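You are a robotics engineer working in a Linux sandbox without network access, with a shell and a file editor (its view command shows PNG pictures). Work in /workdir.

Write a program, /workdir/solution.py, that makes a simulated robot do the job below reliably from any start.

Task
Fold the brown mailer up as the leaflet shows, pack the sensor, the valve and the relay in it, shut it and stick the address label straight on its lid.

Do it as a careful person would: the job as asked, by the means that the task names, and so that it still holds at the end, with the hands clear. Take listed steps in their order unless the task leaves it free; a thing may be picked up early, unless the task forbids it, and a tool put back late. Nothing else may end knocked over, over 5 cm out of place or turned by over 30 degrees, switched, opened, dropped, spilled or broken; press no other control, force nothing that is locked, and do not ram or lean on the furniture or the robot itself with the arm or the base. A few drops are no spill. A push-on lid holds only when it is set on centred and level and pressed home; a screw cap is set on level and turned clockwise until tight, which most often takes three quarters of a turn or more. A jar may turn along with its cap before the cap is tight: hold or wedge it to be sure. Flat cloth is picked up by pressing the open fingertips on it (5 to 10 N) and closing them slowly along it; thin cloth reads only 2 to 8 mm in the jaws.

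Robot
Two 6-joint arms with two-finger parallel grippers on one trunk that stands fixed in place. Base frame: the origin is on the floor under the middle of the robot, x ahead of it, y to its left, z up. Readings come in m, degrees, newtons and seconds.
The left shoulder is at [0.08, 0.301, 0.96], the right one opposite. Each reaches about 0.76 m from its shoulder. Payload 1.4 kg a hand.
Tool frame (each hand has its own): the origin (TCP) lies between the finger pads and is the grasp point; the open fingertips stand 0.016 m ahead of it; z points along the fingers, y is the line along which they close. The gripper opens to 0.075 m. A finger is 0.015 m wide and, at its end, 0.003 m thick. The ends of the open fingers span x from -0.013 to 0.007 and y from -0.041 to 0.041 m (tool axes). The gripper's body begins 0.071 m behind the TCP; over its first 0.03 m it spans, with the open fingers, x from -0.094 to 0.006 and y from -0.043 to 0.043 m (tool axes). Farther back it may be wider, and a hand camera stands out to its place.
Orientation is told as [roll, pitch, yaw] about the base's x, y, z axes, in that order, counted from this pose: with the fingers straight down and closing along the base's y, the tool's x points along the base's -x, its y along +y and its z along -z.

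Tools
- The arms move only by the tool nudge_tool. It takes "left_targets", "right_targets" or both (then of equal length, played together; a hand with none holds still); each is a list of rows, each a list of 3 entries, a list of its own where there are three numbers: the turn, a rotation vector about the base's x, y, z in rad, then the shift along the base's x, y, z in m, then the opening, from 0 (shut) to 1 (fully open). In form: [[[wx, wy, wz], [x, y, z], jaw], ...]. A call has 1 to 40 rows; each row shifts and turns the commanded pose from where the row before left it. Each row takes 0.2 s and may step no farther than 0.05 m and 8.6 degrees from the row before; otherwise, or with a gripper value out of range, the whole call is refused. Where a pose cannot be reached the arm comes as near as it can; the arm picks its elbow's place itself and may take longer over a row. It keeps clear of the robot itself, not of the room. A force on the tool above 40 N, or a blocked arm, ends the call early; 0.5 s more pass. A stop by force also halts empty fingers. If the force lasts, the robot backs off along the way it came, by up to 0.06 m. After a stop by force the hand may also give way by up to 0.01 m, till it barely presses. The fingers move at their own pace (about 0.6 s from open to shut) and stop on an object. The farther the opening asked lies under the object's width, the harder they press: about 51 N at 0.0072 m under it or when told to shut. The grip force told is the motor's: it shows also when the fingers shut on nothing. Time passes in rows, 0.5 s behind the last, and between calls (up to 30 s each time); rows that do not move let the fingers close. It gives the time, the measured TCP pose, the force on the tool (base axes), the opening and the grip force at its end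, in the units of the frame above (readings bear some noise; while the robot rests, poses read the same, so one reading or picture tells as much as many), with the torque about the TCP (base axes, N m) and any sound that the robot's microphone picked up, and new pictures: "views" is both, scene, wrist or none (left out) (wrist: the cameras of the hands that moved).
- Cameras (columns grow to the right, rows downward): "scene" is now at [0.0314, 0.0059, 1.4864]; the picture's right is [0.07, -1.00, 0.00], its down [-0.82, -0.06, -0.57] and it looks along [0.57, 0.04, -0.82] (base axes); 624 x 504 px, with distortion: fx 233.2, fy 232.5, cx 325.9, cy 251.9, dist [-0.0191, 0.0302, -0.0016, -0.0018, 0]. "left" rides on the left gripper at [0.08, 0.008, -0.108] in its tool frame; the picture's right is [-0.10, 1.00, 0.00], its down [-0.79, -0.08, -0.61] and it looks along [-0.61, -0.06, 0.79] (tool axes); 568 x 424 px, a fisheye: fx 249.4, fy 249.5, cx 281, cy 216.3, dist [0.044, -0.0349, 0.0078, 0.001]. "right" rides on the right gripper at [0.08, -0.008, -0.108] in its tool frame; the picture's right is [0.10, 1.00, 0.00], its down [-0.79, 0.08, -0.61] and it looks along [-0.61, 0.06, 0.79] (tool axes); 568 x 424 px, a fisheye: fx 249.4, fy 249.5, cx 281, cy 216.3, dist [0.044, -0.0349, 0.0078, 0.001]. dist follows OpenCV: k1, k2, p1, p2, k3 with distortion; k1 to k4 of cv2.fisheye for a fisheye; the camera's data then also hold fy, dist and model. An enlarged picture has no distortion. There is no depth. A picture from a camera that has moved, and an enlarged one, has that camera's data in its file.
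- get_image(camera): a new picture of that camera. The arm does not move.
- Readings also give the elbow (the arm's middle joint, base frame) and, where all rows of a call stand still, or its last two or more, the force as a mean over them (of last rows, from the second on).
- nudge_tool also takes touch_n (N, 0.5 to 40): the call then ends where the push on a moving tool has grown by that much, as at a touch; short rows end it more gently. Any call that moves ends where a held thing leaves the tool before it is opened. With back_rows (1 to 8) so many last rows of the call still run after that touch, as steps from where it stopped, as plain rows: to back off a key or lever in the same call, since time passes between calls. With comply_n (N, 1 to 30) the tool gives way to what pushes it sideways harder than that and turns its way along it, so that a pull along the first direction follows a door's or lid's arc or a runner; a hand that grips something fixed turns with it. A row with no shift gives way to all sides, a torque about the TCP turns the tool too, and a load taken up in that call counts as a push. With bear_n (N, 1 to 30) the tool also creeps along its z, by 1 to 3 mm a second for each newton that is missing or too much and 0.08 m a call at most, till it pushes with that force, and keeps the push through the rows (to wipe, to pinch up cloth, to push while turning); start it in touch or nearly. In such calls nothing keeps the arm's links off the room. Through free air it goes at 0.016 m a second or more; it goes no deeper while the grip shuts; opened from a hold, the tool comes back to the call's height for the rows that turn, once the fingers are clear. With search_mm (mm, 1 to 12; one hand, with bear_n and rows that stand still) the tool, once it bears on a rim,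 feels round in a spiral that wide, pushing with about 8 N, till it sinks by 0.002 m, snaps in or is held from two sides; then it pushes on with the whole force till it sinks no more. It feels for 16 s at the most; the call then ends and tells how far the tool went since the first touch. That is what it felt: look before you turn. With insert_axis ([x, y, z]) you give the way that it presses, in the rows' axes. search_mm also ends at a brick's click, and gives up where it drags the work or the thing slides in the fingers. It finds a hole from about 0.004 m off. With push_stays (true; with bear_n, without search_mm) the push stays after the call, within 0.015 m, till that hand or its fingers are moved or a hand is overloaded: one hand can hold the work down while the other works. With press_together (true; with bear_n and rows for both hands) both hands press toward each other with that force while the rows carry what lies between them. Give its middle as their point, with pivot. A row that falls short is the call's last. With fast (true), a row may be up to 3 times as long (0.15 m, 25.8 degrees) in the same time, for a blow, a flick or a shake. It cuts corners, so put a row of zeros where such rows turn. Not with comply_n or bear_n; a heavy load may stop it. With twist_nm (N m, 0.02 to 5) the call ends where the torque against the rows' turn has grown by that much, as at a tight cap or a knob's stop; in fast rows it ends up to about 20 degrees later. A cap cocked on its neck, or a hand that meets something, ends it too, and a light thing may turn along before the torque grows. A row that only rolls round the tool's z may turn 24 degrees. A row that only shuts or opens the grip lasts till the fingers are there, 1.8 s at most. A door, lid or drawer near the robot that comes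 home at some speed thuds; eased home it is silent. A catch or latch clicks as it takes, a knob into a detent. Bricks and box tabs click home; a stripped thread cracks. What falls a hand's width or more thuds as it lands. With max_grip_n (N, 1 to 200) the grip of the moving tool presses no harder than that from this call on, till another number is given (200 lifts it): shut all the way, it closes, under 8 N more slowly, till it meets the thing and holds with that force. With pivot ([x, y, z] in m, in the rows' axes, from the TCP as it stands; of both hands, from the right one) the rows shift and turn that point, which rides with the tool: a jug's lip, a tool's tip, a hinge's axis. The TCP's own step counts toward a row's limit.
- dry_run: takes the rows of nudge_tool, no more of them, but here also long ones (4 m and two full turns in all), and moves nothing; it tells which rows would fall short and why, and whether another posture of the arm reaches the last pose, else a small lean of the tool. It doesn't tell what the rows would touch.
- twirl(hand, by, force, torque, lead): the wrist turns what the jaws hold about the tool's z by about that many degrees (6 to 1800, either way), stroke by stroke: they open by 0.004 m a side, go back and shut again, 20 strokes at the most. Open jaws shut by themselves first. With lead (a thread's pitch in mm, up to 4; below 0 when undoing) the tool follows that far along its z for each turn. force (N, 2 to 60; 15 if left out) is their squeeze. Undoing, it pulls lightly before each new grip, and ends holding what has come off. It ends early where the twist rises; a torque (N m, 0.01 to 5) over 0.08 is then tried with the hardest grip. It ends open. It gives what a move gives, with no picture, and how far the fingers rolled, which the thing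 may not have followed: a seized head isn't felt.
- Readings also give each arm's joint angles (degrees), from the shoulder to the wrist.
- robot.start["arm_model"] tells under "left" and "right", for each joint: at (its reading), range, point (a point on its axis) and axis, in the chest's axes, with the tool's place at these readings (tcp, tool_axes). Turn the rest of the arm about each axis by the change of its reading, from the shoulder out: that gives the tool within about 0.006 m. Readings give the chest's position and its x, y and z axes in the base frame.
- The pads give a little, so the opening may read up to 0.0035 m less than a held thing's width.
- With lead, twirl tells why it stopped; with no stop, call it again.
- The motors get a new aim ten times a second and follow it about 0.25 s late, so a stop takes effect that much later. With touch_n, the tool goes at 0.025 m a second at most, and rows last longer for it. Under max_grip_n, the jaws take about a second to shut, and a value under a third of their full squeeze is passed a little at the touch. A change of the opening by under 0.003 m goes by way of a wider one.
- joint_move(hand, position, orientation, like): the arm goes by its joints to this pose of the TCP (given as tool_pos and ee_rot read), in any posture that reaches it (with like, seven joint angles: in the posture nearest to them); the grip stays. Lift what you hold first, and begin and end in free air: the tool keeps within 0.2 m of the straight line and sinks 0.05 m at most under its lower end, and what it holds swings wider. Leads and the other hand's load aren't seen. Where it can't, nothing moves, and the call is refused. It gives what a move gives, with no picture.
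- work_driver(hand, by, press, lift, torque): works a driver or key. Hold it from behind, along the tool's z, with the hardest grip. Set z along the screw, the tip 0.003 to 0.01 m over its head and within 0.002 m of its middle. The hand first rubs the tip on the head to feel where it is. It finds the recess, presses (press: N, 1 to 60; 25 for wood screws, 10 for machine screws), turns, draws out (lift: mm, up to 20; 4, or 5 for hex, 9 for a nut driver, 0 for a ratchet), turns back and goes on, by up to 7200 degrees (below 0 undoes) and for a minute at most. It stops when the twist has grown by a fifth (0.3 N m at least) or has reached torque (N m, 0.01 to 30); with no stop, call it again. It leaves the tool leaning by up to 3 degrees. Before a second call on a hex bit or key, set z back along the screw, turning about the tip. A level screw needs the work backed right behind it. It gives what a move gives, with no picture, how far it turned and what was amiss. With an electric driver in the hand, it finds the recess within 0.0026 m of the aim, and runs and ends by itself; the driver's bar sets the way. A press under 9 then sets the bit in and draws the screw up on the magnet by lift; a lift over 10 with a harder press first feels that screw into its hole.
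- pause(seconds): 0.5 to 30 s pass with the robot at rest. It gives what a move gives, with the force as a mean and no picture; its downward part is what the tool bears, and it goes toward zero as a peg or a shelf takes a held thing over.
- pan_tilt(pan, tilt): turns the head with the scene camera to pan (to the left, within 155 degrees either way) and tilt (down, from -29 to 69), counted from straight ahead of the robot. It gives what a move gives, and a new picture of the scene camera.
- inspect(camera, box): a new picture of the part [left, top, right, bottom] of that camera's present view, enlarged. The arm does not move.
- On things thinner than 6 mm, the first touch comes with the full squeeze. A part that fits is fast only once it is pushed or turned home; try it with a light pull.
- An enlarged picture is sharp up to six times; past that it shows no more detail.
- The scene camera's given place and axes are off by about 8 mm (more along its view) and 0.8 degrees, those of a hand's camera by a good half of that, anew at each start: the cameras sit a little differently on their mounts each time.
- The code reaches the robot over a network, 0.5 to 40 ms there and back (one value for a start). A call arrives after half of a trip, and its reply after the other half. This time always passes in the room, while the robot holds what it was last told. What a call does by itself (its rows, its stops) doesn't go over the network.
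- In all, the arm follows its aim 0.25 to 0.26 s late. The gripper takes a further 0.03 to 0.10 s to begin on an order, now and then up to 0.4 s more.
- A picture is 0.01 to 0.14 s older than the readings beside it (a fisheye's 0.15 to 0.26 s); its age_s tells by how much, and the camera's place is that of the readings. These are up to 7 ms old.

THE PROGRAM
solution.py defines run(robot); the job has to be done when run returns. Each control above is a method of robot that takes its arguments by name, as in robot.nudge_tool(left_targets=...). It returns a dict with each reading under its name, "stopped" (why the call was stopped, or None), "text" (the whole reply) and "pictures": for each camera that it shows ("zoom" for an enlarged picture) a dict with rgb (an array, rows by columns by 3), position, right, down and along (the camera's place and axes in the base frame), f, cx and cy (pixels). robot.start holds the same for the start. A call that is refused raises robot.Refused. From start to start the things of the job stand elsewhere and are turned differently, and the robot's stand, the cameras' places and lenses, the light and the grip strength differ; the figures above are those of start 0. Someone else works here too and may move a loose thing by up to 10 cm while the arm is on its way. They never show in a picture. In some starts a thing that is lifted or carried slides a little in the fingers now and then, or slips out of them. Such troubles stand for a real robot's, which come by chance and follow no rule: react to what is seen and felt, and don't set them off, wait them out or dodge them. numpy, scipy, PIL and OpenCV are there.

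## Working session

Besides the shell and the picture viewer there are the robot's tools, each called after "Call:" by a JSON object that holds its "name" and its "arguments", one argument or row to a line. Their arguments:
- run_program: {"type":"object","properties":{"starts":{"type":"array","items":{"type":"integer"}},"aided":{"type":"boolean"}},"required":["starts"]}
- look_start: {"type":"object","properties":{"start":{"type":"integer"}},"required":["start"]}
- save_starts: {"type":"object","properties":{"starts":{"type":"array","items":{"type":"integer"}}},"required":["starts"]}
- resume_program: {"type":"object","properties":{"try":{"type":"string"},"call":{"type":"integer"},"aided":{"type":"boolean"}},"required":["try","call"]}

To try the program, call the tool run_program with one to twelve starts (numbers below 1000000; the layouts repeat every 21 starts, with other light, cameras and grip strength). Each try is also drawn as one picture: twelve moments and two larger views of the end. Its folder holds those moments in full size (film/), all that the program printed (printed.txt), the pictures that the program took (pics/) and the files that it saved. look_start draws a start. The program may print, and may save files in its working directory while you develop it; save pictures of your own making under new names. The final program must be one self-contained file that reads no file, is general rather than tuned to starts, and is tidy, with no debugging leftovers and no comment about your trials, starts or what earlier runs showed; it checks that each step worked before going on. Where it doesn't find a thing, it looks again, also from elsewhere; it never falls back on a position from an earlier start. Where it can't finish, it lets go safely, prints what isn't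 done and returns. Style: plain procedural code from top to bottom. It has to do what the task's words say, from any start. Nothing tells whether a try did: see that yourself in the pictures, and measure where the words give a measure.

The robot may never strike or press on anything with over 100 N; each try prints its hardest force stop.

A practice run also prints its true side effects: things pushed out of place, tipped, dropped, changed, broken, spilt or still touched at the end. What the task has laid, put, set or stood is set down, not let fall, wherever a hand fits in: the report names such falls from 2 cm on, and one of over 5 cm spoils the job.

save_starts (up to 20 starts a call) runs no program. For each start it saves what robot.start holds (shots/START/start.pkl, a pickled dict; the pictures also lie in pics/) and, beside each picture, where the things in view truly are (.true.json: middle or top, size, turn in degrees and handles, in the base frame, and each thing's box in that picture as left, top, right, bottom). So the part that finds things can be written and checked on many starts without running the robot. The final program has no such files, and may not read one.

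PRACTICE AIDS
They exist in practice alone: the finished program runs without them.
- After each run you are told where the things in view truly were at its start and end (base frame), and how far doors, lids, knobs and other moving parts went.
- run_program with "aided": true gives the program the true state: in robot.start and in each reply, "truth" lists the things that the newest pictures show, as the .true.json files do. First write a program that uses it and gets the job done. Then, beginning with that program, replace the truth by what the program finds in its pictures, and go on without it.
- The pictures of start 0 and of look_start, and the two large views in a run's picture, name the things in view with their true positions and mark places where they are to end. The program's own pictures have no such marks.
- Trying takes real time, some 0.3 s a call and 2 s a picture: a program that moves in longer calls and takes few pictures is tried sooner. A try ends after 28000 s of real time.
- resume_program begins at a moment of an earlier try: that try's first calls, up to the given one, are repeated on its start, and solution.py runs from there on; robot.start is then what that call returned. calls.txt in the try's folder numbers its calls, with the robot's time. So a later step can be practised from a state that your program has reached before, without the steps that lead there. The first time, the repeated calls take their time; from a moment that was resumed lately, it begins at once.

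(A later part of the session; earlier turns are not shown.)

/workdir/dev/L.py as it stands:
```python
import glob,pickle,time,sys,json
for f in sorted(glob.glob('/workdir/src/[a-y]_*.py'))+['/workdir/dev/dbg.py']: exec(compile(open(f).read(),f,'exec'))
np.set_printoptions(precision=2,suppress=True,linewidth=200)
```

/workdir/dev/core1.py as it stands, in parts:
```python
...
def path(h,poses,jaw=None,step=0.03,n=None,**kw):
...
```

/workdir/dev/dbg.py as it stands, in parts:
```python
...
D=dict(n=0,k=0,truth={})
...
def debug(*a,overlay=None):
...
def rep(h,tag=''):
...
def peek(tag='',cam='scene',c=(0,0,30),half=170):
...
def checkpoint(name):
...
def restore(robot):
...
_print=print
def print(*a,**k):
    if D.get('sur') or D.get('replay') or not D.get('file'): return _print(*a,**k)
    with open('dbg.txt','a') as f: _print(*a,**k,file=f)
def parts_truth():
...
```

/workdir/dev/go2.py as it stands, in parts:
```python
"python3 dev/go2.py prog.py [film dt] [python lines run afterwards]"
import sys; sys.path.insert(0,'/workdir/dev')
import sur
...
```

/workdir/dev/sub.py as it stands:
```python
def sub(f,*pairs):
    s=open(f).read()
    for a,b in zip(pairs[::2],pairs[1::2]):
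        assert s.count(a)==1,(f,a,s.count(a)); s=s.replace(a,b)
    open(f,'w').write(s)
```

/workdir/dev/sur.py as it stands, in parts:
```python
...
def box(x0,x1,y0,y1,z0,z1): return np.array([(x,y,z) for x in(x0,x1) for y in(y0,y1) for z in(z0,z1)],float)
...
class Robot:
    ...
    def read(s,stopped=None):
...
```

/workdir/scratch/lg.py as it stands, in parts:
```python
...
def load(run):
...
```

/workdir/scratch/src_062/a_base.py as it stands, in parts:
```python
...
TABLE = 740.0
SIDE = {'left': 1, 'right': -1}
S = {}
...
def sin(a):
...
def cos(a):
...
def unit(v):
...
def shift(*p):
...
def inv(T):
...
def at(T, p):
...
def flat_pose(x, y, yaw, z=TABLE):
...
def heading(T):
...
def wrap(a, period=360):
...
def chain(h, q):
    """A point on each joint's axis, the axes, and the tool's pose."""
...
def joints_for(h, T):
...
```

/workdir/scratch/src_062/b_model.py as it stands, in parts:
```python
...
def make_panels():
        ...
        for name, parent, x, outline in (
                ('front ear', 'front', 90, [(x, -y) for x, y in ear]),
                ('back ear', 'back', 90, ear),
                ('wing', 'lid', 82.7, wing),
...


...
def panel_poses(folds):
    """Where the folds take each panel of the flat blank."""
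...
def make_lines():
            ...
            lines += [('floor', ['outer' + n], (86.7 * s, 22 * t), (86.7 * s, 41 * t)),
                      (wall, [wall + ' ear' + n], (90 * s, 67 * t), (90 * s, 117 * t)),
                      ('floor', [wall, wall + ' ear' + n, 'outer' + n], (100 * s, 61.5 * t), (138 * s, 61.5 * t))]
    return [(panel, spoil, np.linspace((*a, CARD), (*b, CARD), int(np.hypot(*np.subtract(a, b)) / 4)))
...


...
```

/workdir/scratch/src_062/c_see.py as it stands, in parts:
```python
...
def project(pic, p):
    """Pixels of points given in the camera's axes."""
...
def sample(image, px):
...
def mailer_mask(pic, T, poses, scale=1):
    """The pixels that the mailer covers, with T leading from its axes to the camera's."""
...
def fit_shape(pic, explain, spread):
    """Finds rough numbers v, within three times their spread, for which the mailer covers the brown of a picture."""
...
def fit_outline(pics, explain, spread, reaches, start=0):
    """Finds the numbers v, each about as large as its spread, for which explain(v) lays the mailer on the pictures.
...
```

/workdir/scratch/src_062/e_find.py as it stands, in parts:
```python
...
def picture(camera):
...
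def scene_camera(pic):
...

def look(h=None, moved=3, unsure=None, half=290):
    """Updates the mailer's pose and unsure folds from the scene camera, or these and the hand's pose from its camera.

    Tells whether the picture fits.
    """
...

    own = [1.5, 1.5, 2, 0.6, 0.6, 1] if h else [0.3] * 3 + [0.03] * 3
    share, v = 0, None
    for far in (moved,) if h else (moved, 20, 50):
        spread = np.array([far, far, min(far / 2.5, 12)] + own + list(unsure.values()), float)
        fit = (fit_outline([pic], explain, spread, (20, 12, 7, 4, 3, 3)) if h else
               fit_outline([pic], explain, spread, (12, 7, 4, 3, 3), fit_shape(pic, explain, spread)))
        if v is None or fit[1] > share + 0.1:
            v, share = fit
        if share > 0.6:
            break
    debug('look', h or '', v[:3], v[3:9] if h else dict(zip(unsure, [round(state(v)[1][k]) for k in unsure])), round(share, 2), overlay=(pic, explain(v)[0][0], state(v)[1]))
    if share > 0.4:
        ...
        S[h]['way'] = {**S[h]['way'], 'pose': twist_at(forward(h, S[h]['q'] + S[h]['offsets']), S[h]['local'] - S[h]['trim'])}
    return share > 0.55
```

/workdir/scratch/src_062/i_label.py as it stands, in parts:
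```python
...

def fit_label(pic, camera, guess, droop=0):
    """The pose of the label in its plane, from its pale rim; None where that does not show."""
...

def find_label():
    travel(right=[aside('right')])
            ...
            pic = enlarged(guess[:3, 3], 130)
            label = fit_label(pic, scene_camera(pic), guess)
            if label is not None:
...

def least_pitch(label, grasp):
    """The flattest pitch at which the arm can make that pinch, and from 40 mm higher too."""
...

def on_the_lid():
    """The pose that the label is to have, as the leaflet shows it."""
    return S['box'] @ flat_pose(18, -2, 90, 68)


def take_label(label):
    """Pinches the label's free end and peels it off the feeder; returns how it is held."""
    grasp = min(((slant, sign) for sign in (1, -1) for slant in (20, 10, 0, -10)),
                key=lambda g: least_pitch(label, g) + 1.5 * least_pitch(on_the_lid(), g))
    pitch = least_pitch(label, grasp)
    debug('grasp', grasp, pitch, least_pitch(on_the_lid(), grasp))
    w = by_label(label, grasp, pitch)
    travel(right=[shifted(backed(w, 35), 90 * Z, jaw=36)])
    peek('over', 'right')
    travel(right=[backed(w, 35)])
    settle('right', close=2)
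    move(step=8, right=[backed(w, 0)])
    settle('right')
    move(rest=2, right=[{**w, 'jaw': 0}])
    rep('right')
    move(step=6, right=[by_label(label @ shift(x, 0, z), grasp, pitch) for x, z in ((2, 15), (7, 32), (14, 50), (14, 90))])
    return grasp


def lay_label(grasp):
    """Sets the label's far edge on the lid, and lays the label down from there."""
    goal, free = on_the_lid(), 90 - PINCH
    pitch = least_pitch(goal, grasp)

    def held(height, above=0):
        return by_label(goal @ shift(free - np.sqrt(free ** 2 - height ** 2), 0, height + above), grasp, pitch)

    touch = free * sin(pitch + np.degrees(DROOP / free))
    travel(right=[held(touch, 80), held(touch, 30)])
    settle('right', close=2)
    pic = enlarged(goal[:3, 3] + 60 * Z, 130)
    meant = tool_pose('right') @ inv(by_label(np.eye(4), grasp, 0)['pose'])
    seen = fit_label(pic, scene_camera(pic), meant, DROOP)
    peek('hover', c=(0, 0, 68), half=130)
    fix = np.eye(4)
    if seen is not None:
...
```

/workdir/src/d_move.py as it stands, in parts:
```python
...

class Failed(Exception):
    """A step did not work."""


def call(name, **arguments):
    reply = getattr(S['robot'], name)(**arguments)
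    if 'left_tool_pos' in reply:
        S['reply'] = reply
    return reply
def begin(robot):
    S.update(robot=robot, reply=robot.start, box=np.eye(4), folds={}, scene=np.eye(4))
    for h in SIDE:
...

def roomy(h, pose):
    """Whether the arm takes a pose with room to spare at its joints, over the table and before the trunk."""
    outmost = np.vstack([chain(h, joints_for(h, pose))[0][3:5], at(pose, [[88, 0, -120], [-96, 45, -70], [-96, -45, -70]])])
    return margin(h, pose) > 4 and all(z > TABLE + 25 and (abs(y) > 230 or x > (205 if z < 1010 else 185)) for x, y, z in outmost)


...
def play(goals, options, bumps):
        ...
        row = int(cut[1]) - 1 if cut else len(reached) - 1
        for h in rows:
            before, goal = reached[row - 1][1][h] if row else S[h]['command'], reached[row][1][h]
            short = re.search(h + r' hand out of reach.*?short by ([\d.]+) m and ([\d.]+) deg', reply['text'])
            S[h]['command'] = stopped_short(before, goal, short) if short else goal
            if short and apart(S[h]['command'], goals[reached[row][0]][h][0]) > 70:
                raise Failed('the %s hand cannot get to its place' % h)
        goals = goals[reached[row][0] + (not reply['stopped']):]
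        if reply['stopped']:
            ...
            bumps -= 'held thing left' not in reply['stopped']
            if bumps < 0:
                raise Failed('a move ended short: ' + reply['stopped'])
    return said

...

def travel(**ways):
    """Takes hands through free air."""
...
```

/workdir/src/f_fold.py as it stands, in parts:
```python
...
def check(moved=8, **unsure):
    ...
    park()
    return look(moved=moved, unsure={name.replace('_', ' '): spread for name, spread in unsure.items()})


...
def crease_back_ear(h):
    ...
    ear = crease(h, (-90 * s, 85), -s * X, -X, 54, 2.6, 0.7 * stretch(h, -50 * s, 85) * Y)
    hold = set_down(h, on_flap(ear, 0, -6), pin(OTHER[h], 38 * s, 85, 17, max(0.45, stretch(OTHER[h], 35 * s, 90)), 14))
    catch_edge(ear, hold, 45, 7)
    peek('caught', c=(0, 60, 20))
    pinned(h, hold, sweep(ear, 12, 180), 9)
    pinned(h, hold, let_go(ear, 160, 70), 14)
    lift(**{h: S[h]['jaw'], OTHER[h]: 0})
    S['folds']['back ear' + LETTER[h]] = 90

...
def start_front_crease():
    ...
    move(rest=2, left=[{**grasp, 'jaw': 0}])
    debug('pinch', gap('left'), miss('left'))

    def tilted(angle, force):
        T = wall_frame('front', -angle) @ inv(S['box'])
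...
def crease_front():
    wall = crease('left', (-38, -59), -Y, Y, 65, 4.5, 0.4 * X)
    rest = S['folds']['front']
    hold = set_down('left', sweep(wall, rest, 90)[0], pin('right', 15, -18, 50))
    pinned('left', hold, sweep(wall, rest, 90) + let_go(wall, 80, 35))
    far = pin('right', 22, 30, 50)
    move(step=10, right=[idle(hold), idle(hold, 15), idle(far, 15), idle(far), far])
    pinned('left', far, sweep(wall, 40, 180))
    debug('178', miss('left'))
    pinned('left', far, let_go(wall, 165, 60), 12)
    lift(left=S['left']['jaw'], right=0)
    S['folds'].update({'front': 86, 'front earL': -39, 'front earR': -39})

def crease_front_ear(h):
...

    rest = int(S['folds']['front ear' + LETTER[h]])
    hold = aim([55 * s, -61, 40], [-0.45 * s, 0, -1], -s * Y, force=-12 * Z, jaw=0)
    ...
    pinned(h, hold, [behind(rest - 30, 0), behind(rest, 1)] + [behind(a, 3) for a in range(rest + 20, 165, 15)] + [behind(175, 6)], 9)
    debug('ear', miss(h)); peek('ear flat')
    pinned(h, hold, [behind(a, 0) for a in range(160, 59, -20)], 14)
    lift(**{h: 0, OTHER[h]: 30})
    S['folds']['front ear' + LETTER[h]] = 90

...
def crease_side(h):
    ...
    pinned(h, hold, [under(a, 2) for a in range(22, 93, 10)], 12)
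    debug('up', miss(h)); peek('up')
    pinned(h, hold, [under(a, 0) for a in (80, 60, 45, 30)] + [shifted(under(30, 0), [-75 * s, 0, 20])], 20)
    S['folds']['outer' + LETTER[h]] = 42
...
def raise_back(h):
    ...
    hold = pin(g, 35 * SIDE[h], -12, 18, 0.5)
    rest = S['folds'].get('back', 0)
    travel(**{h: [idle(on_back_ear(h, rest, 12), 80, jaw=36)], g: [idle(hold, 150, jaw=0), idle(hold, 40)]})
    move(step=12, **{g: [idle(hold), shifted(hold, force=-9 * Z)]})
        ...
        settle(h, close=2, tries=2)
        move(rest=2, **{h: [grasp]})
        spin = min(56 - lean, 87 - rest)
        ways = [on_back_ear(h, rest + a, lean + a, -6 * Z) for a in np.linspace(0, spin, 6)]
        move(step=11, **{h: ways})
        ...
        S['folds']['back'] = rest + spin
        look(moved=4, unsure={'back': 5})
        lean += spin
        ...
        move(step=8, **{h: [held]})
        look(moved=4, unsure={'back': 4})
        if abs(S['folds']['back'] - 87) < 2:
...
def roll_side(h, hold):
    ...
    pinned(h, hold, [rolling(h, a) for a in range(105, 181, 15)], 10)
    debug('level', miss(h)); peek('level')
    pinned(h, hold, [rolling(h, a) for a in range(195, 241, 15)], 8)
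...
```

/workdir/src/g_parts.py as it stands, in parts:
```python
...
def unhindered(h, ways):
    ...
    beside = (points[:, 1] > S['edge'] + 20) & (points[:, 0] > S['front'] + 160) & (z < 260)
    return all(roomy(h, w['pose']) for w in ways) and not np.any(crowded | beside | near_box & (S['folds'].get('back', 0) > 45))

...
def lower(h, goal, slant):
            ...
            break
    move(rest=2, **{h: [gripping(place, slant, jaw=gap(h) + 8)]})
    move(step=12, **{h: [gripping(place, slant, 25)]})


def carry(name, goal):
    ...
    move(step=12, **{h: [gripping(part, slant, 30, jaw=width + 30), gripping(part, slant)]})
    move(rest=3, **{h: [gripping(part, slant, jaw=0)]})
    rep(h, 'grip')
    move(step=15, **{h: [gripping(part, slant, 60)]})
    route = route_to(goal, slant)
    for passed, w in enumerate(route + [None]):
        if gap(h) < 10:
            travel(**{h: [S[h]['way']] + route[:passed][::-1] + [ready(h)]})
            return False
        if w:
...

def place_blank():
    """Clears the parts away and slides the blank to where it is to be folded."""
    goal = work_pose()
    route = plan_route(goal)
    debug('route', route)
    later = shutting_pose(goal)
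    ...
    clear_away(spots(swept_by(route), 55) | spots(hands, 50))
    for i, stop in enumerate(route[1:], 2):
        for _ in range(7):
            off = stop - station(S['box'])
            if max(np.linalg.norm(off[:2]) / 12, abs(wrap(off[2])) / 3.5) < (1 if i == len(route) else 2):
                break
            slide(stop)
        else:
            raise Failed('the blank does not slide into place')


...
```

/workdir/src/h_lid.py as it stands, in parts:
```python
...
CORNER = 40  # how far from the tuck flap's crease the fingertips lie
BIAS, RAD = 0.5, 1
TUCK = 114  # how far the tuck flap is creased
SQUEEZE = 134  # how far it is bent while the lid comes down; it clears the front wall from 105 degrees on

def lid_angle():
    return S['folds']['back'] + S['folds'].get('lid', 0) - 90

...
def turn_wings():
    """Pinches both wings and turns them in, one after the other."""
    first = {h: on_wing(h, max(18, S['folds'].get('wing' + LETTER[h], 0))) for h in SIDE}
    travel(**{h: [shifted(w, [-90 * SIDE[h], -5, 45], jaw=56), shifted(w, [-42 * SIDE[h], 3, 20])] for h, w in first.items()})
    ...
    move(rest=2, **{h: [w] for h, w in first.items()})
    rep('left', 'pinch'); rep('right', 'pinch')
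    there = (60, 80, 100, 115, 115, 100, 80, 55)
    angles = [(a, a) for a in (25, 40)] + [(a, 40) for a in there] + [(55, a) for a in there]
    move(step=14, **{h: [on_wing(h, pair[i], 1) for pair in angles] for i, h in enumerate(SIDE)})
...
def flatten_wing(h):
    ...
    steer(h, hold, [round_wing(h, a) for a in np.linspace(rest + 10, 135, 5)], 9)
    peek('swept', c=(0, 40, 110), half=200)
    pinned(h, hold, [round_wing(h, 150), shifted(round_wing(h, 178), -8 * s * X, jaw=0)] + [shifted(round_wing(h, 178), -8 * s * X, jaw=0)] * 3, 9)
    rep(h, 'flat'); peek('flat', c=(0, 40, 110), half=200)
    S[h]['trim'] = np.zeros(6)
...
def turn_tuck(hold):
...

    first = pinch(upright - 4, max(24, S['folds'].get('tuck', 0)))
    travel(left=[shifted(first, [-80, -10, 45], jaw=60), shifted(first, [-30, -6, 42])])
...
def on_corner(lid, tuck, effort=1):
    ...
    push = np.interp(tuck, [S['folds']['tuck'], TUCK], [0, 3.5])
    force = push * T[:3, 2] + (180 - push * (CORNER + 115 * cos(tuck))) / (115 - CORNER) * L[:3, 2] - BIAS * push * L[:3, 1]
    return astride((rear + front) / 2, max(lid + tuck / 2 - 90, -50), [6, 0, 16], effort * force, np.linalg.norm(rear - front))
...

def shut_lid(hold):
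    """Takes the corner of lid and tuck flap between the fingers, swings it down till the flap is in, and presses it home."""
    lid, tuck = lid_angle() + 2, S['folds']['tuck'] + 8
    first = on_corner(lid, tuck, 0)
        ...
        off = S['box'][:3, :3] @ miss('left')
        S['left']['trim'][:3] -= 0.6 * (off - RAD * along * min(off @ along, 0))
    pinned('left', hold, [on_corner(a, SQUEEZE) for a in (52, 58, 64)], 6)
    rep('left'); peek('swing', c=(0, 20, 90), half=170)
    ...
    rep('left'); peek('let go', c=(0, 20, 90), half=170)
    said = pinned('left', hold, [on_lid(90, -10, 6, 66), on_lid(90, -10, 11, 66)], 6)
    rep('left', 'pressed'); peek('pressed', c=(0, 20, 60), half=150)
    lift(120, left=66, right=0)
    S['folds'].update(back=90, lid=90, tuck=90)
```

```bash
cd /workdir; cp -r src scratch/src_063; cat > scratch/ed1.py <<'P'
import sys; sys.path.insert(0,'/workdir/dev')
from sub import sub
sub('src/d_move.py',
'''class Failed(Exception):
    """A step did not work."""
''','''class Failed(Exception):
    """A step did not work."""


def require(condition, trouble):
    if not condition:
        raise Failed(trouble)
''',
'''def roomy(h, pose):
    """Whether the arm takes a pose with room to spare at its joints, over the table and before the trunk."""
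    outmost = np.vstack([chain(h, joints_for(h, pose))[0][3:5], at(pose, [[88, 0, -120], [-96, 45, -70], [-96, -45, -70]])])
    return margin(h, pose) > 4 and all(z > TABLE + 25 and (abs(y) > 230 or x > (205 if z < 1010 else 185)) for x, y, z in outmost)
''','''def leeway(h, pose, trunk=193):
    """How much room a pose leaves at the joints, over the table and before the trunk; 3 mm count as a degree."""
    x, y, z = np.vstack([chain(h, joints_for(h, pose))[0][3:5], at(pose, [[88, 0, -120], [-96, 45, -70], [-96, -45, -70]])]).T
    ahead = np.where(abs(y) > 230, 99, x - trunk + 20 * (z > 1010))
    return min(margin(h, pose), (z.min() - TABLE - 13) / 3, ahead.min() / 3)
''',
'''        for h in rows:
            before, goal = reached[row - 1][1][h] if row else S[h]['command'], reached[row][1][h]
            short = re.search(h + r' hand out of reach.*?short by ([\\d.]+) m and ([\\d.]+) deg', reply['text'])
            S[h]['command'] = stopped_short(before, goal, short) if short else goal
            if short and apart(S[h]['command'], goals[reached[row][0]][h][0]) > 70:
                raise Failed('the %s hand cannot get to its place' % h)
''','''        for h in rows:
            before, goal = reached[row - 1][1][h] if row else S[h]['command'], reached[row][1][h]
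            short = re.search(h + r' hand out of reach.*?short by ([\\d.]+) m and ([\\d.]+) deg', reply['text'])
            S[h]['command'] = stopped_short(before, goal, short) if short else goal
        if 'out of reach' in reply['text'] and not reply['stopped']:
            require(all(apart(S[h]['command'], goals[reached[row][0]][h][0]) < 70 for h in rows), 'a hand cannot get to its place')
''',
'''            if bumps < 0:
                raise Failed('a move ended short: ' + reply['stopped'])
''','''            require(bumps >= 0, 'a move ended short: ' + reply['stopped'])
''')
sub('src/g_parts.py',
"all(roomy(h, w['pose']) for w in ways)","all(leeway(h, w['pose']) > 4 for w in ways)",
'''    move(rest=3, **{h: [gripping(part, slant, jaw=0)]})
    rep(h, 'grip')
''','''    move(rest=3, **{h: [gripping(part, slant, jaw=0)]})
    S['carried'] = plan
    rep(h, 'grip')
''',
'''        if gap(h) < 10:
            travel(''','''        if gap(h) < 10:
            S['carried'] = None
            travel(''',
'''    move(rest=2, **{h: [gripping(place, slant, jaw=gap(h) + 8)]})
''','''    move(rest=2, **{h: [gripping(place, slant, jaw=gap(h) + 8)]})
    S['carried'] = None
''',
'''    goal = work_pose()
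    route = plan_route(goal)
''','''    goal = S['place'] = work_pose()
    route = plan_route(goal)
''',
'''    for i, stop in enumerate(route[1:], 2):
        for _ in range(7):
            off = stop - station(S['box'])
            if max(np.linalg.norm(off[:2]) / 12, abs(wrap(off[2])) / 3.5) < (1 if i == len(route) else 2):
                break
            slide(stop)
        else:
            raise Failed('the blank does not slide into place')
''','''    for stop in route[1:-1]:
        slide_to(stop, 2)
    slide_to(route[-1], 1)
''',
'''def place_blank():''','''def slide_to(stop, slack):
    for _ in range(7):
        off = stop - station(S['box'])
        if max(np.linalg.norm(off[:2]) / 12, abs(wrap(off[2])) / 3.5) < slack:
            return
        slide(stop)
    raise Failed('the blank does not slide into place')


def place_blank():''')
sub('src/e_find.py',
'''    own = [1.5, 1.5, 2, 0.6, 0.6, 1] if h else [0.3] * 3 + [0.03] * 3
    share, v = 0, None
    for far in (moved,) if h else (moved, 20, 50):
        spread = np.array([far, far, min(far / 2.5, 12)] + own + list(unsure.values()), float)
        fit = (fit_outline([pic], explain, spread, (20, 12, 7, 4, 3, 3)) if h else
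               fit_outline([pic], explain, spread, (12, 7, 4, 3, 3), fit_shape(pic, explain, spread)))
        if v is None or fit[1] > share + 0.1:
            v, share = fit
        if share > 0.6:
            break
''','''    own = np.array([1.5, 1.5, 2, 0.6, 0.6, 1] if h else [0.3] * 3 + [0.03] * 3)
    share, v = 0, None
    for far, loose in ((moved, 1), (moved, 5)) if h else ((moved, 1), (20, 1), (50, 1)):
        spread = np.r_[far, far, min(far / 2.5, 12), loose * own, list(unsure.values())]
        fit = (fit_outline([pic], explain, spread, (30, 20) * (loose > 1) + (20, 12, 7, 4, 3, 3)) if h else
               fit_outline([pic], explain, spread, (12, 7, 4, 3, 3), fit_shape(pic, explain, spread)))
        if v is None or fit[1] > share + 0.1:
            v, share = fit
        if share > (0.8 if h else 0.6):
            break
''',
"    return share > 0.55","    return share > 0.4")
sub('src/f_fold.py',
'''    return look(moved=moved, unsure={name.replace('_', ' '): spread for name, spread in unsure.items()})
''','''    require(look(moved=moved, unsure=unsure), 'the mailer does not look as it should')


def fold(name):
    return S['folds'].get(name, 0)
''',
'''    look(h)
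    w, hold''','''    require(look(h), 'the mailer is not where it was seen')
    w, hold''',
'''    hold = set_down(h, on_flap(ear, 0, -6), pin(OTHER[h], 38 * s, 85, 17, max(0.45, stretch(OTHER[h], 35 * s, 90)), 14))
    catch_edge(ear, hold, 45, 7)
    peek('caught', c=(0, 60, 20))
    pinned(h, hold, sweep(ear, 12, 180), 9)
''','''    rest = fold('back_ear' + LETTER[h])
    hold = set_down(h, on_flap(ear, 0, -6) if rest < 9 else sweep(ear, rest, 180)[0],
                    pin(OTHER[h], 38 * s, 85, 17, max(0.45, stretch(OTHER[h], 35 * s, 90)), 14))
    if rest < 9:
        catch_edge(ear, hold, 45, 7)
    pinned(h, hold, sweep(ear, max(rest, 12), 180), 9)
''',
"S['folds']['back ear' + LETTER[h]] = 90","S['folds']['back_ear' + LETTER[h]] = 90",
'''    debug('pinch', gap('left'), miss('left'))
''','''    debug('pinch', gap('left'), miss('left'))
    require(gap('left') > 0.8, 'the fingers have missed the ear')
''',
'''    rest = S['folds']['front']
    hold = set_down('left', sweep(wall, rest, 90)[0], pin('right', 15, -18, 50))
    pinned('left', hold, sweep(wall, rest, 90) + let_go(wall, 80, 35))
    far = pin('right', 22, 30, 50)
    move(step=10, right=[idle(hold), idle(hold, 15), idle(far, 15), idle(far), far])
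    pinned('left', far, sweep(wall, 40, 180))
''','''    rest = fold('front')
    hold = set_down('left', sweep(wall, rest, 180)[0], pin('right', 15, -18, 50))
    if rest < 35:
        pinned('left', hold, sweep(wall, rest, 90) + let_go(wall, 80, 35))
    far = pin('right', 22, 30, 50)
    move(step=10, right=[idle(hold), idle(hold, 15), idle(far, 15), idle(far), far])
    pinned('left', far, sweep(wall, max(rest, 40), 180))
''',
"S['folds'].update({'front': 86, 'front earL': -39, 'front earR': -39})","S['folds'].update(front=86, front_earL=-39, front_earR=-39)",
"rest = int(S['folds']['front ear' + LETTER[h]])","rest = int(fold('front_ear' + LETTER[h]))",
"    debug('ear', miss(h)); peek('ear flat')\n","    debug('ear', miss(h))\n",
"S['folds']['front ear' + LETTER[h]] = 90","S['folds']['front_ear' + LETTER[h]] = 90",
"    debug('up', miss(h)); peek('up')\n    pinned(h, hold, [under(a, 0)","    debug('up', miss(h))\n    pinned(h, hold, [under(a, 0)",
"    rest = S['folds'].get('back', 0)\n","    rest = fold('back')\n",
'''        move(rest=2, **{h: [grasp]})
        spin =''','''        move(rest=2, **{h: [grasp]})
        require(gap(h) > 0.8, 'the fingers have missed the ear')
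        spin =''')
sub('src/b_model.py',"('front ear', 'front'","('front_ear', 'front'","('back ear', 'back'","('back_ear', 'back'",
"[wall + ' ear' + n], (90","[wall + '_ear' + n], (90","[wall, wall + ' ear' + n,","[wall, wall + '_ear' + n,")
sub('src/h_lid.py',
"BIAS, RAD = 0.5, 1\n","",
"off - RAD * along","off - along","- BIAS * push *","- 0.5 * push *",
"S['folds']['back'] + S['folds'].get('lid', 0) - 90","fold('back') + fold('lid') - 90",
"max(18, S['folds'].get('wing' + LETTER[h], 0))","max(18, fold('wing' + LETTER[h]))",
"    rep('left', 'pinch'); rep('right', 'pinch')\n","    rep('left', 'pinch'); rep('right', 'pinch')\n    require(min(map(gap, SIDE)) > 0.8, 'the fingers have missed a wing')\n",
"max(24, S['folds'].get('tuck', 0))","max(24, fold('tuck'))",
"    rep('left', 'pinch')\n    back =","    rep('left', 'pinch')\n    require(gap('left') > 0.8, 'the fingers have missed the tuck flap')\n    back =",
"    peek('swept', c=(0, 40, 110), half=200)\n","",
"rep(h, 'flat'); peek('flat', c=(0, 40, 110), half=200)","rep(h, 'flat')",
'''def shut_lid(hold):
    """Takes the corner of lid and tuck flap between the fingers, swings it down till the flap is in, and presses it home."""
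''','''def tuck_in(hold):
    """Takes the corner of lid and tuck flap between the fingers, and swings it down till the flap is in the box."""
''',
"[on_corner(a, SQUEEZE) for a in (52, 58, 64)]","[on_corner(max(a, lid), SQUEEZE) for a in (52, 58, 64)]",
'''    said = pinned('left', hold, [on_lid(90, -10, 6, 66), on_lid(90, -10, 11, 66)], 6)
''','''

def press_lid(hold):
    pinned('left', hold, [on_lid(90, -10, 6, 66), on_lid(90, -10, 11, 66)], 6)
''',
'''    S['folds'].update(back=90, lid=90, tuck=90)''','''    S['folds'].update(lid=181 - fold('back'), tuck=85)


def see_lid():
    """Measures from the side how far the lid is shut."""
    def folds(lid):
        return {**S['folds'], 'lid': lid + 90 - fold('back'), 'tuck': 85 if lid > 66 else 48}

    travel(left=[aim([-125, 0, 170], X - Z, Y, jaw=OPEN)], right=[parked('right')])
    pic = without_fingers('left')
    T, worth = inv(hand_camera('left')) @ S['box'], (pic['brown'] - 0.4) * pic['valid']
    S['folds'] = folds(max(range(10, 92, 3), key=lambda lid: (mailer_mask(pic, T, panel_poses(folds(lid))) * worth).sum()))
    debug('lid', lid_angle())
    require(look('left', 6, dict(back=3, lid=5, tuck=6)), 'the box does not look as it should')
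    debug('lid', S['folds'])
    S['left']['local'] = np.zeros(6)
''')
P
python3 scratch/ed1.py
python3 - <<'P'
s=open('/workdir/src/i_label.py').read()
i=s.index('def fit_label'); j=s.index('def find_label')
fit='''def fit_label(pic, camera, guess, least):
    """The pose of a label in its plane, where at least that share of its pale rim shows; or None."""
    t = np.linspace(-0.9, 0.9, 20)[:, None]
    sides = ((45 * X, 30 * Y), (-45 * X, 30 * Y), (30 * Y, 45 * X), (-30 * Y, 45 * X))
    rim, out = np.vstack([a + t * b for a, b in sides]), np.vstack([unit(a) + 0 * t for a, _ in sides])
    J = np.column_stack([out[:, :2], np.radians(np.cross(rim, out)[:, 2])])
    grey = np.log(pic['rgb'].astype(np.float32).mean(2) + 10)
    for reach in (14, 9, 5, 3, 2, 2):
        steps = np.arange(-reach - 1, reach + 1.1, 0.25)
        line = sample(grey, project(pic, at(inv(camera) @ guess, rim[:, None] + steps[:, None] * out[:, None])))
        fall = (line[:, :-8] - line[:, 8:]).clip(0) * (line[:, :-8] > np.percentile(line, 75) - 0.3)
        fall *= np.minimum.accumulate(line[:, ::-1] < line.max(1, keepdims=True) - 0.1, 1)[:, ::-1][:, 8:] + 0.5
        steps = steps[4:-4]
        weight = (fall - 0.6 * fall.max(1, keepdims=True)).clip(0) * (abs(steps - steps[fall.argmax(1), None]) < 2)
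        offset, good = weight @ steps / (weight.sum(1) + 1e-9), fall.max(1) > 0.18
        fit = least_squares(lambda v: np.r_[(J @ v - offset)[good], v / 20], np.zeros(3), loss='cauchy', f_scale=reach / 3)
        guess = guess @ flat_pose(*fit.x, 0)
    debug('label', guess[:3, 3], round(heading(guess), 1), (abs(fit.fun[:-3]) < 1.2).sum())
    return guess if (abs(fit.fun[:-3]) < 1.2).sum() > least * len(rim) else None


'''
k=s.index('def least_pitch')
rest='''def on_the_lid():
    """The pose that the label is to have, as the leaflet shows it."""
    return S['box'] @ flat_pose(18, 65 * cos(fold('back')) - 1, 90, 68)


def best_pitch(label, grasp, liked, shifts):
    """How good a pinch is for the right arm, also when it is shifted, and its best pitch."""
    def merit(pitch):
        poses = [by_label(label @ shift(p), grasp, pitch)['pose'] for p in shifts]
        x, y, z = at(inv(S['box']) @ poses[0], HAND).T
        blocked = np.any((abs(x) < 110) & (abs(y) < 85) & (z < 85) & (np.linalg.norm(HAND, axis=1) > 50))
        return 5 * min(8, *[leeway('right', pose, 165) for pose in poses]) - 100 * blocked - abs(pitch - liked) / 2

    return max((merit(pitch), pitch) for pitch in range(24, 55, 3))


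def plan_pinch(label):
    """The grasp with which the label can be both taken and laid, and the pitch at either end."""
    plans = []
    for grasp in ((slant, sign) for sign in (1, -1) for slant in range(-25, 26, 5)):
        first = best_pitch(label, grasp, 24, ((0, 0, 0), (-40, 0, 75), (14, 0, 90)))
        last = best_pitch(on_the_lid(), grasp, 39, ((0, 0, 12), (-30, 0, 14), (20, 0, 70)))
        plans.append((first[0] + last[0] - abs(grasp[0]) / 2, grasp, first[1], last[1]))
    debug('pinch', max(plans))
    return max(plans)[1:]


def take_label():
    """Pinches the label's free end and peels it off the feeder."""
    label = find_label()
    grasp, pitch, later = plan_pinch(label)
    over = by_label(label @ shift(-40, 0, 75), grasp, pitch, jaw=36)
    travel(right=[parked('right'), over])
    seen = fit_label(picture('right'), hand_camera('right'), label, 0.33)
    if seen is None:
        require(np.linalg.norm((find_label() - label)[:2, 3]) < 6, 'the label has moved')
        travel(right=[parked('right'), over])
    else:
        label = shift((seen - label)[:3, 3]) @ label
    w = by_label(label, grasp, pitch)
    approach('right', [backed(w, 45), backed(w, 25)])
    move(step=8, right=[w])
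    move(rest=2, right=[{**w, 'jaw': 0}])
    rep('right')
    x, y, _ = at(inv(label) @ tool_pose('right'), TIP)
    move(step=6, right=[by_label(label @ shift(x, 0, z), grasp, pitch) for x, z in ((2, 15), (7, 32), (14, 50), (14, 90))])
    travel(right=[{**over, 'jaw': 0}])
    require(fit_label(picture('right'), hand_camera('right'), label, 0.33) is None, 'the label has stayed on the feeder')
    S['pinch'] = grasp, later, x + 45, y


def lay_label():
    """Sets the label's far edge on the lid, and lays the label down from there."""
    grasp, pitch, depth, across = S['pinch']
    free = 90 - depth

    def held(height, above=0):
        along = depth - PINCH + free - np.sqrt(free ** 2 - height ** 2)
        return by_label(on_the_lid() @ shift(along, across, height + above), grasp, pitch)

    touch = free * sin(pitch + np.degrees(DROOP / free))
    travel(right=[held(touch, 45)])
    approach('right', [shifted(held(touch, 34), [10, -8, 0]), held(touch, 14)])
    rep('right')
    last = held(12)
    move(step=4, right=[held(touch, 4)] + [held(height) for height in np.linspace(touch, 12, 5)])
    S['pinch'] = None
    rep('right'); peek('laid', c=(0, 0, 68), half=130)
    hold = aim([24, 2, 0], [0, -sin(40), -cos(40)], X, [6, 0, 16], -8 * Z, on_the_lid(), jaw=0)
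    travel(left=[shifted(idle(hold, 70), -40 * X, jaw=0), idle(hold, 15)])
    move(step=6, left=[idle(hold), hold])
    move(step=4, right=[{**last, 'jaw': 10}] * 2 + [shifted(last, -12 * Y)])
    move(step=5, right=[shifted(last, [0, -30, 2]), shifted(last, [10, -35, 50])])
    lift(30, left=0)


def press_label():
    """Presses the label on with both fingertips, from its middle outward, and measures how it lies."""
    def tips(x, jaw, up=0, force=0):
        return aim([x, 0, 1 + up], 0.35 * X - Z, Y, force=-force * Z, frame=on_the_lid(), jaw=jaw)

    hold = on_rim('left')
    travel(left=[idle(hold, 30), idle(hold, 10)])
    move(step=8, left=[idle(hold), hold])
    travel(right=[tips(0, 20, 60), tips(0, 20, 10)])
    settle('right', close=1.5)
    spots = [(x, jaw) for jaw in (20, 50) for x in (0, 13, 26, 38, -13, -26, -38)]
    move(step=15, right=[tips(*spot, *dab) for spot in spots for dab in ((8, 0), (0, 0), (0, 7), (0, 0), (8, 0))])
    lift(left=0, right=50)
    see_lid()
    park()
    pic = enlarged(on_the_lid()[:3, 3], 130)
    label = fit_label(pic, scene_camera(pic), on_the_lid(), 0.5)
    peek('end', c=(0, 0, 68), half=130)
    require(label is not None, 'the label is not to be seen on the lid')
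    off = inv(on_the_lid()) @ label
    print('The label lies %.0f mm and %.1f degrees off its place.' % (np.linalg.norm(off[:2, 3]), abs(heading(off))))
    require(lid_angle() > SHUT, 'the lid has opened')


'''
s=s[:i]+fit+s[j:k].replace("scene_camera(pic), guess)","scene_camera(pic), guess, 0.55)")+rest
open('/workdir/src/i_label.py','w').write(s)
import sys; sys.path.insert(0,'/workdir/dev')
from sub import sub
sub('/workdir/src/d_move.py','''def travel(**ways):''','''def approach(h, ways):
    """Goes along ways twice, the second time corrected by what the hand has missed their end by."""
    move(step=8, **{h: ways})
    S[h]['trim'][:3] -= S['box'][:3, :3] @ miss(h)
    move(step=8, **{h: ways})


def travel(**ways):''')
sub('/workdir/src/h_lid.py',"SQUEEZE = 134","SHUT = 85  # from this angle on the lid counts as shut\nSQUEEZE = 134")
P
cat > src/j_job.py <<'P'
# ---------------------------------------------------------------- the job

def survey():
    travel(**{h: [aside(h)] for h in SIDE})
    calibrate(*find_mailer())
    S['view'] = picture('scene')
    require(look(moved=3, half=330), 'the mailer is not where it was seen')
    find_table()
    S['parts'] = {}
    find_parts(*PARTS)
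    map_room(S['parts'].values())


def fold_back_ear(h):
    crease_back_ear(h)
    check(**{'back_ear' + LETTER[h]: 35})
    require(fold('back_ear' + LETTER[h]) > 70, 'a back ear does not stay up')


def fold_front_wall():
    if fold('front') < 6:
        start_front_crease()
        check(front=4)
        require(fold('front') > 5, 'the front wall does not stay off the table')
    crease_front()
    check(front=8, front_earL=15, front_earR=15)
    require(fold('front') > 72, 'the front wall does not stay up')


def fold_front_ear(h):
    crease_front_ear(h)
    check(front=3, **{'front_ear' + LETTER[h]: 35})
    require(fold('front_ear' + LETTER[h]) > 65, 'a front ear does not stay in')


def first_hand():
    return 'right' if S['place'][1, 3] > 35 else 'left'


def raise_first_flap():
    h = first_hand()
    crease_side(h)
    lift(**{h: OPEN, OTHER[h]: 36})
    check(**{'outer' + LETTER[h]: 18})
    require(fold('outer' + LETTER[h]) > 28, 'a side flap does not stay up')


def fold_side(first):
    h = first_hand() if first else OTHER[first_hand()]
    if fold('top' + LETTER[h]) == 0:
        S['clicked'] = roll_side(h, raise_back(OTHER[h]) if first else crease_side(h))
    check(10, back=4, lid=3)
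    require(fold('back') > 72, 'a side wall has sprung open')
    if not S['clicked']:
        S['clicked'] = press_side(h)
        check(back=3, lid=3)


def place_box():
    S['place'] = shutting_pose(S['place'])
    drag_box(S['place'])


def fold_wings():
    turn_wings()
    check(10, lid=4, wingL=15, wingR=15)
    require(min(fold('wingL'), fold('wingR')) > 35, 'a wing does not stay in')


def fold_wing(h):
    flatten_wing(h)
    check(10, lid=4, **{'wing' + LETTER[h]: 15})
    require(fold('wing' + LETTER[h]) > 80, 'a wing does not stay square to the lid')


def fold_tuck():
    hold = hold_rim()
    turn_tuck(hold)
    tip_lid(hold)
    check(12, back=3, lid=6, tuck=6)
    require(fold('tuck') > 35, 'the tuck flap does not stay bent')


def shut_lid():
    hold = hold_rim()
    if lid_angle() < 68:
        tuck_in(hold)
    else:
        travel(left=[shifted(on_lid(lid_angle(), -10, 0, 66), [-20, 0, 60], jaw=66)])
    press_lid(hold)
    see_lid()
    require(lid_angle() > SHUT, 'the lid does not stay shut')


def stick_label():
    if S['pinch']:
        lay_label()
    press_label()


# Each step: what it does, its function and arguments, and the folds that are unsure when it has failed.
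STEPS = (('finding the things', survey, [], []),
         ('placing the blank', place_blank, [], []),
         ('the left back ear', fold_back_ear, ['left'], ['back_earL']),
         ('the front wall', fold_front_wall, [], ['front', 'front_earL', 'front_earR']),
         ('the right back ear', fold_back_ear, ['right'], ['back_earR']),
         ('the left front ear', fold_front_ear, ['left'], ['front_earL']),
         ('the right front ear', fold_front_ear, ['right'], ['front_earR']),
         ('the first side flap', raise_first_flap, [], ['outerL', 'outerR']),
         ('the first side wall', fold_side, [True], ['back']),
         ('the second side wall', fold_side, [False], ['back']),
         ('placing the box', place_box, [], []),
         *[('packing the ' + name, pack, [name], []) for name in SLOTS],
         ('placing the packed box', place_box, [], []),
         ('the wings', fold_wings, [], ['lid', 'wingL', 'wingR']),
         ('the left wing', fold_wing, ['left'], ['wingL']),
         ('the right wing', fold_wing, ['right'], ['wingR']),
         ('the tuck flap', fold_tuck, [], ['lid', 'tuck']),
         ('shutting the lid', shut_lid, [], []),
         ('taking the label', take_label, [], []),
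         ('sticking the label on', stick_label, [], []))


def withdraw():
    """Puts a carried part back, lets go of the card and parks the hands; the label stays between the fingers."""
    for h in SIDE:
        S[h].update(trim=np.zeros(6), local=np.zeros(6))
        S[h]['way'] = way(tool_pose(h))
    if S['carried'] and gap(S['carried'][0]) > 10:
        h, part, slant = S['carried']
        move(step=15, **{h: [shifted(S[h]['way'], max(0, 100 - where(h)[2]) * Z), gripping(part, slant, 90)]})
        lower(h, part, slant)
    ways = {}
    for h in SIDE:
        w = {**S[h]['way'], 'jaw': 0 if h == 'right' and S['pinch'] else min(gap(h) + 18, OPEN)}
        up = np.clip(220 - where(h)[2], 0, 120)
        ways[h] = [w] * 3 + [backed(w, up / 4), shifted(backed(w, up / 4), [-up / 3 * SIDE[h], 0, up])]
    move(step=15, **ways)
    travel(**{h: [parked(h) | {'jaw': None}] for h in SIDE})


def look_anew(unsure):
    """Finds the mailer and its unsure folds again, and brings it back to its place."""
    if fold('lid') > 15 and not unsure:
        look(moved=15, unsure={'lid': 10})
        see_lid()
    elif S['place'] is not None:
        check(15, **dict.fromkeys(unsure, 35))
        if apart(S['box'], S['place']) > 45 and fold('front') > 70:
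            drag_box(S['place'])
        elif apart(S['box'], S['place']) > 45 and S['folds']:
            slide_to(station(S['place']), 1)


def attempt(step, arguments, unsure):
    """Does a step, three times at the most; tells whether it worked."""
    for again in (False, True, True):
        try:
            if again:
                withdraw()
                look_anew(unsure)
            step(*arguments)
            return True
        except Exception as trouble:
            debug(traceback.format_exc())
            print('Trouble:', trouble)
    return False


P
sed -i "s/S.update(robot=robot, reply=robot.start, box=np.eye(4), folds={}, scene=np.eye(4))/S.update(robot=robot, reply=robot.start, box=np.eye(4), folds={}, scene=np.eye(4), place=None, carried=None, pinch=None)/" src/d_move.py
cat > dev/e32.py <<'P'
def run(robot):
    D['file']=True
    if STATE: restore(robot)
    else: begin(robot); S['step']=0
    while S['step']<len(STEPS):
        what,*a=STEPS[S['step']]
        if not attempt(*a):
            _print('FAILED in',what,'call',D['n'])
            try: withdraw()
            except Exception: print(traceback.format_exc())
            return
        S['step']+=1; checkpoint('%02d'%S['step']); print('   done:',what)
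        if S['step']==globals().get('UNTIL'): break
P
python3 - <<'P'
import sys; sys.path.insert(0,'/workdir/dev')
from sub import sub
sub('/workdir/dev/dbg.py',"    with open('dbg.txt','a') as f: _print(*a,**k,file=f)","    if a and str(a[0]).startswith(('Trouble','The label')): _print(D['n'],*[str(x)[:90] for x in a])\n    with open('dbg.txt','a') as f: _print(*a,**k,file=f)")
P
grep -n "shut_lid\|def do\|press_label" dev/km.py; cat dev/go2.py | head -40
```

```text
24:def do(f,*a):
34:    do(turn_wings); do(flatten_wing,'left'); do(flatten_wing,'right'); hold=do(hold_rim); do(turn_tuck,hold); do(tip_lid,hold); do(shut_lid,hold); park(); do(press_label)
"python3 dev/go2.py prog.py [film dt] [python lines run afterwards]"
import sys; sys.path.insert(0,'/workdir/dev')
import sur
exec(open('/workdir/dev/L.py').read()); D['sur']=True; SUR={}; STATE=None
NAMES={'front':'front wall','back':'back wall','lid':'lid','tuck':'tuck flap'}
for n,w in (('L','left'),('R','right')): NAMES.update({'front ear'+n:w+' front ear','back ear'+n:w+' back ear','wing'+n:w+' lid wing','outer'+n:w+' outer wall','top'+n:w+' wall top','inner'+n:w+' inner wall'})
def look(h=None,*a,**k):
    call('inspect'); t=D['truth']['brown mailer']; debug('look'); S['box']=flat_pose(t['centre'][0]*1000,t['centre'][1]*1000,t['yaw']); S['folds']={k:D['truth'][v]['now'] for k,v in NAMES.items()}; return True
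def find_mailer(): look(); return 0,0
def calibrate(*a): pass
def checkpoint(n): pass
exec(open(sys.argv[1]).read())
rb=sur.Robot(**SUR); rb.film(float(sys.argv[2]) if len(sys.argv)>2 else 2)
try: run(rb)
except Exception: print(traceback.format_exc()[-600:])
print('T',round(rb.d.time),rb.hits)
exec(sys.argv[3] if len(sys.argv)>3 else 'rb.sheet()')
```

```bash
cd /workdir; cat > scratch/ed2.py <<'P'
import sys; sys.path.insert(0,'/workdir/dev')
from sub import sub
sub('src/e_find.py',"    return share > 0.4","    require(share > 0.4 or not needed, 'the mailer does not look as it should')\n    return share",
"def look(h=None, moved=3, unsure=None, half=290):","def look(h=None, moved=3, unsure=None, half=290, needed=True):",
"    Tells whether the picture fits.","    Returns the share of the outline that fits; a needed look fails where that is small.")
sub('src/f_fold.py',"    require(look(moved=moved, unsure=unsure), 'the mailer does not look as it should')","    return look(moved=moved, unsure=unsure)",
"    require(look(h), 'the mailer is not where it was seen')","    look(h)",
"look(moved=4, unsure={'back': 5})","look(moved=4, unsure={'back': 5}, needed=False)",
"look(moved=4, unsure={'back': 4})","look(moved=4, unsure={'back': 4}, needed=False)",
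"    debug('up', miss(h)); peek('up')\n    pinned(h, hold, [rolling(h, a) for a in range(105","    debug('up', miss(h))\n    pinned(h, hold, [rolling(h, a) for a in range(105",
"debug('level', miss(h)); peek('level')","debug('level', miss(h))")
sub('src/h_lid.py',"right=[parked('right')])\n    pic","right=[parked('right') | {'jaw': None}])\n    pic",
'''    require(look('left', 6, dict(back=3, lid=5, tuck=6)), 'the box does not look as it should')
    debug('lid', S['folds'])
    S['left']['local'] = np.zeros(6)
''','''    look('left', 6, dict(back=3, lid=5, tuck=6))
    S['left']['local'] = np.zeros(6)
    travel(left=[parked('left')])
    look(moved=8, needed=False)
''')
sub('src/j_job.py',"    require(look(moved=3, half=330), 'the mailer is not where it was seen')","    look(moved=3, half=330)",
'''    check(10, back=4, lid=3)
    require(fold('back') > 72, 'a side wall has sprung open')
    if not S['clicked']:
        S['clicked'] = press_side(h)
        check(back=3, lid=3)
''','''    check(10, back=4, lid=3)
    if not S['clicked']:
        S['clicked'] = press_side(h)
        require(check(back=3, lid=3) > 0.62 or S['clicked'], 'a side wall does not stay down')
''',"        look(moved=15, unsure={'lid': 10})","        look(moved=15, unsure={'lid': 10}, needed=False)")
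sub('src/i_label.py',"    see_lid()\n    park()\n","    see_lid()\n")
P
python3 scratch/ed2.py
cat > scratch/lab4.py <<'P'
exec(open('/workdir/scratch/lg.py').read())
import re
for s,n,e in((1,355,389),(9,395,433),(11,385,423),(12,395,430),(7,369,0),(3,412,0)):
    run=f'062_start{s}'; state(run,'lid'); L=load(run); print('==',s)
    def P(n,k):
        p=dict(L[n-1][1]['pictures'][k]); p['rgb']=cv2.imdecode(p['rgb'],1); return p
    m=re.search(r'\[(\d+)\] label \[\s*([-\d.]+)\s+([-\d.]+)\s+815. \] ([-\d.]+)',open(f'runs/{run}/dbg.txt').read())
    lab=flat_pose(float(m[2]),float(m[3]),float(m[4]),815)
    p=P(int(m[1]),'zoom'); fit_label(p,scene_camera(p),lab@flat_pose(4,-4,3,0),0.5)
    S['reply']=L[n-2][1]; fit_label(P(n,'right'),hand_camera('right'),lab,0.3)
    if e:
        p=P(e,'zoom'); S['folds']['back']=84; f=fit_label(p,scene_camera(p),on_the_lid(),0.3); print(None if f is None else (at(inv(S['box']),f[:3,3]),heading(inv(S['box'])@f)))
state('062_start1','lid'); S['right']['offsets']*=0; S['folds']['back']=84
for s in range(20):
    d=json.load(open(f'/workdir/shots/{s}/pics/000_scene.true.json'))
    t={t['name']:t for t in (d if isinstance(d,list) else d['things'])}['address label']
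    lab=flat_pose(t['centre'][0]*1000,t['centre'][1]*1000,t['yaw']+90,815); print(s,end=' ')
    for b in((410,15),(425,-40)):
        S['box']=flat_pose(*b,-90); t0=time.time(); plan_pinch(lab)
print(time.time()-t0)
P
python3 scratch/lab4.py 2>&1 | sed 's/np.float64//g' | cut -c1-120
```

```text
== 1
[0] label [ 515.08 -362.59  815.  ] -23.4 60
[0] label [ 518.45 -362.14  815.  ] -24.3 44
[0] label [409.1  -24.82 808.  ] 3.9 60
(array([17.85,  0.33, 68.  ]), (90.73294513692427))
== 9
[0] label [ 575.64 -422.24  815.  ] -16.1 60
[0] label [ 575.96 -423.18  815.  ] -17.8 40
[0] label [392.22 -56.69 808.  ] 6.2 60
(array([20.89, -9.81, 68.  ]), (90.56045619954794))
== 11
[0] label [ 501.7  -389.56  815.  ] -23.9 60
[0] label [ 501.29 -392.58  815.  ] -25.6 39
[0] label [400.55 -26.38 808.  ] 6.3 60
(array([27.26, -4.9 , 68.  ]), (89.79880061114375))
== 12
[0] label [ 395.85 -477.29  815.  ] 30.1 79
[0] label [ 401.65 -472.51  815.  ] 29.6 40
[0] label [423.8  -19.33 808.  ] 14.5 28
(array([11.98, 21.02, 68.  ]), (99.0650271465342))
== 7
[0] label [ 510.57 -356.7   815.  ] 30.0 80
[0] label [ 505.65 -358.97  815.  ] 30.6 80
== 3
[0] label [ 353.03 -447.56  815.  ] 10.9 80
[0] label [ 351.65 -444.82  815.  ] 11.6 80
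0 [0] pinch ((72.5), (0, -1), 39, 39)
[0] pinch ((72.5), (0, -1), 39, 39)
1 [0] pinch ((80.0), (0, -1), 24, 39)
[0] pinch ((80.0), (0, -1), 24, 39)
2 [0] pinch ((80.0), (0, -1), 24, 39)
[0] pinch ((72.5), (0, -1), 39, 39)
3 [0] pinch ((52.44770601274762), (25, 1), 24, 30)
[0] pinch ((67.5), (25, 1), 24, 39)
4 [0] pinch ((49.09172118522733), (-15, -1), 24, 39)
[0] pinch ((67.0), (20, 1), 24, 33)
5 [0] pinch ((37.48711563893829), (15, 1), 24, 27)
[0] pinch ((59.47163736856129), (15, 1), 24, 30)
6 [0] pinch ((80.0), (0, -1), 24, 39)
[0] pinch ((80.0), (0, -1), 24, 39)
7 [0] pinch ((61.528129752168326), (-15, -1), 24, 39)
[0] pinch ((67.5), (25, 1), 24, 39)
8 [0] pinch ((34.48711563893829), (15, 1), 30, 27)
[0] pinch ((56.47163736856129), (15, 1), 30, 30)
9 [0] pinch ((80.0), (0, -1), 24, 39)
[0] pinch ((80.0), (0, -1), 24, 39)
10 [0] pinch ((80.0), (0, -1), 24, 39)
[0] pinch ((80.0), (0, -1), 24, 39)
11 [0] pinch ((80.0), (0, -1), 24, 39)
[0] pinch ((80.0), (0, -1), 24, 39)
12 [0] pinch ((31.487115638938292), (15, 1), 36, 27)
[0] pinch ((53.47163736856129), (15, 1), 36, 30)
13 [0] pinch ((80.0), (0, -1), 24, 39)
[0] pinch ((80.0), (0, -1), 24, 39)
14 [0] pinch ((52.44770601274762), (25, 1), 24, 30)
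[0] pinch ((67.5), (25, 1), 24, 39)
15 [0] pinch ((41.59317828243047), (-15, -1), 24, 39)
[0] pinch ((59.47163736856129), (15, 1), 24, 30)
16 [0] pinch ((75.0), (10, -1), 24, 39)
[0] pinch ((72.5), (0, -1), 39, 39)
17 [0] pinch ((80.0), (0, -1), 24, 39)
[0] pinch ((80.0), (0, -1), 24, 39)
18 [0] pinch ((42.72981023637609), (20, 1), 30, 27)
[0] pinch ((64.0), (20, 1), 30, 33)
19 [0] pinch ((80.0), (0, -1), 24, 39)
[0] pinch ((80.0), (0, -1), 24, 39)
0.6819040775299072
```

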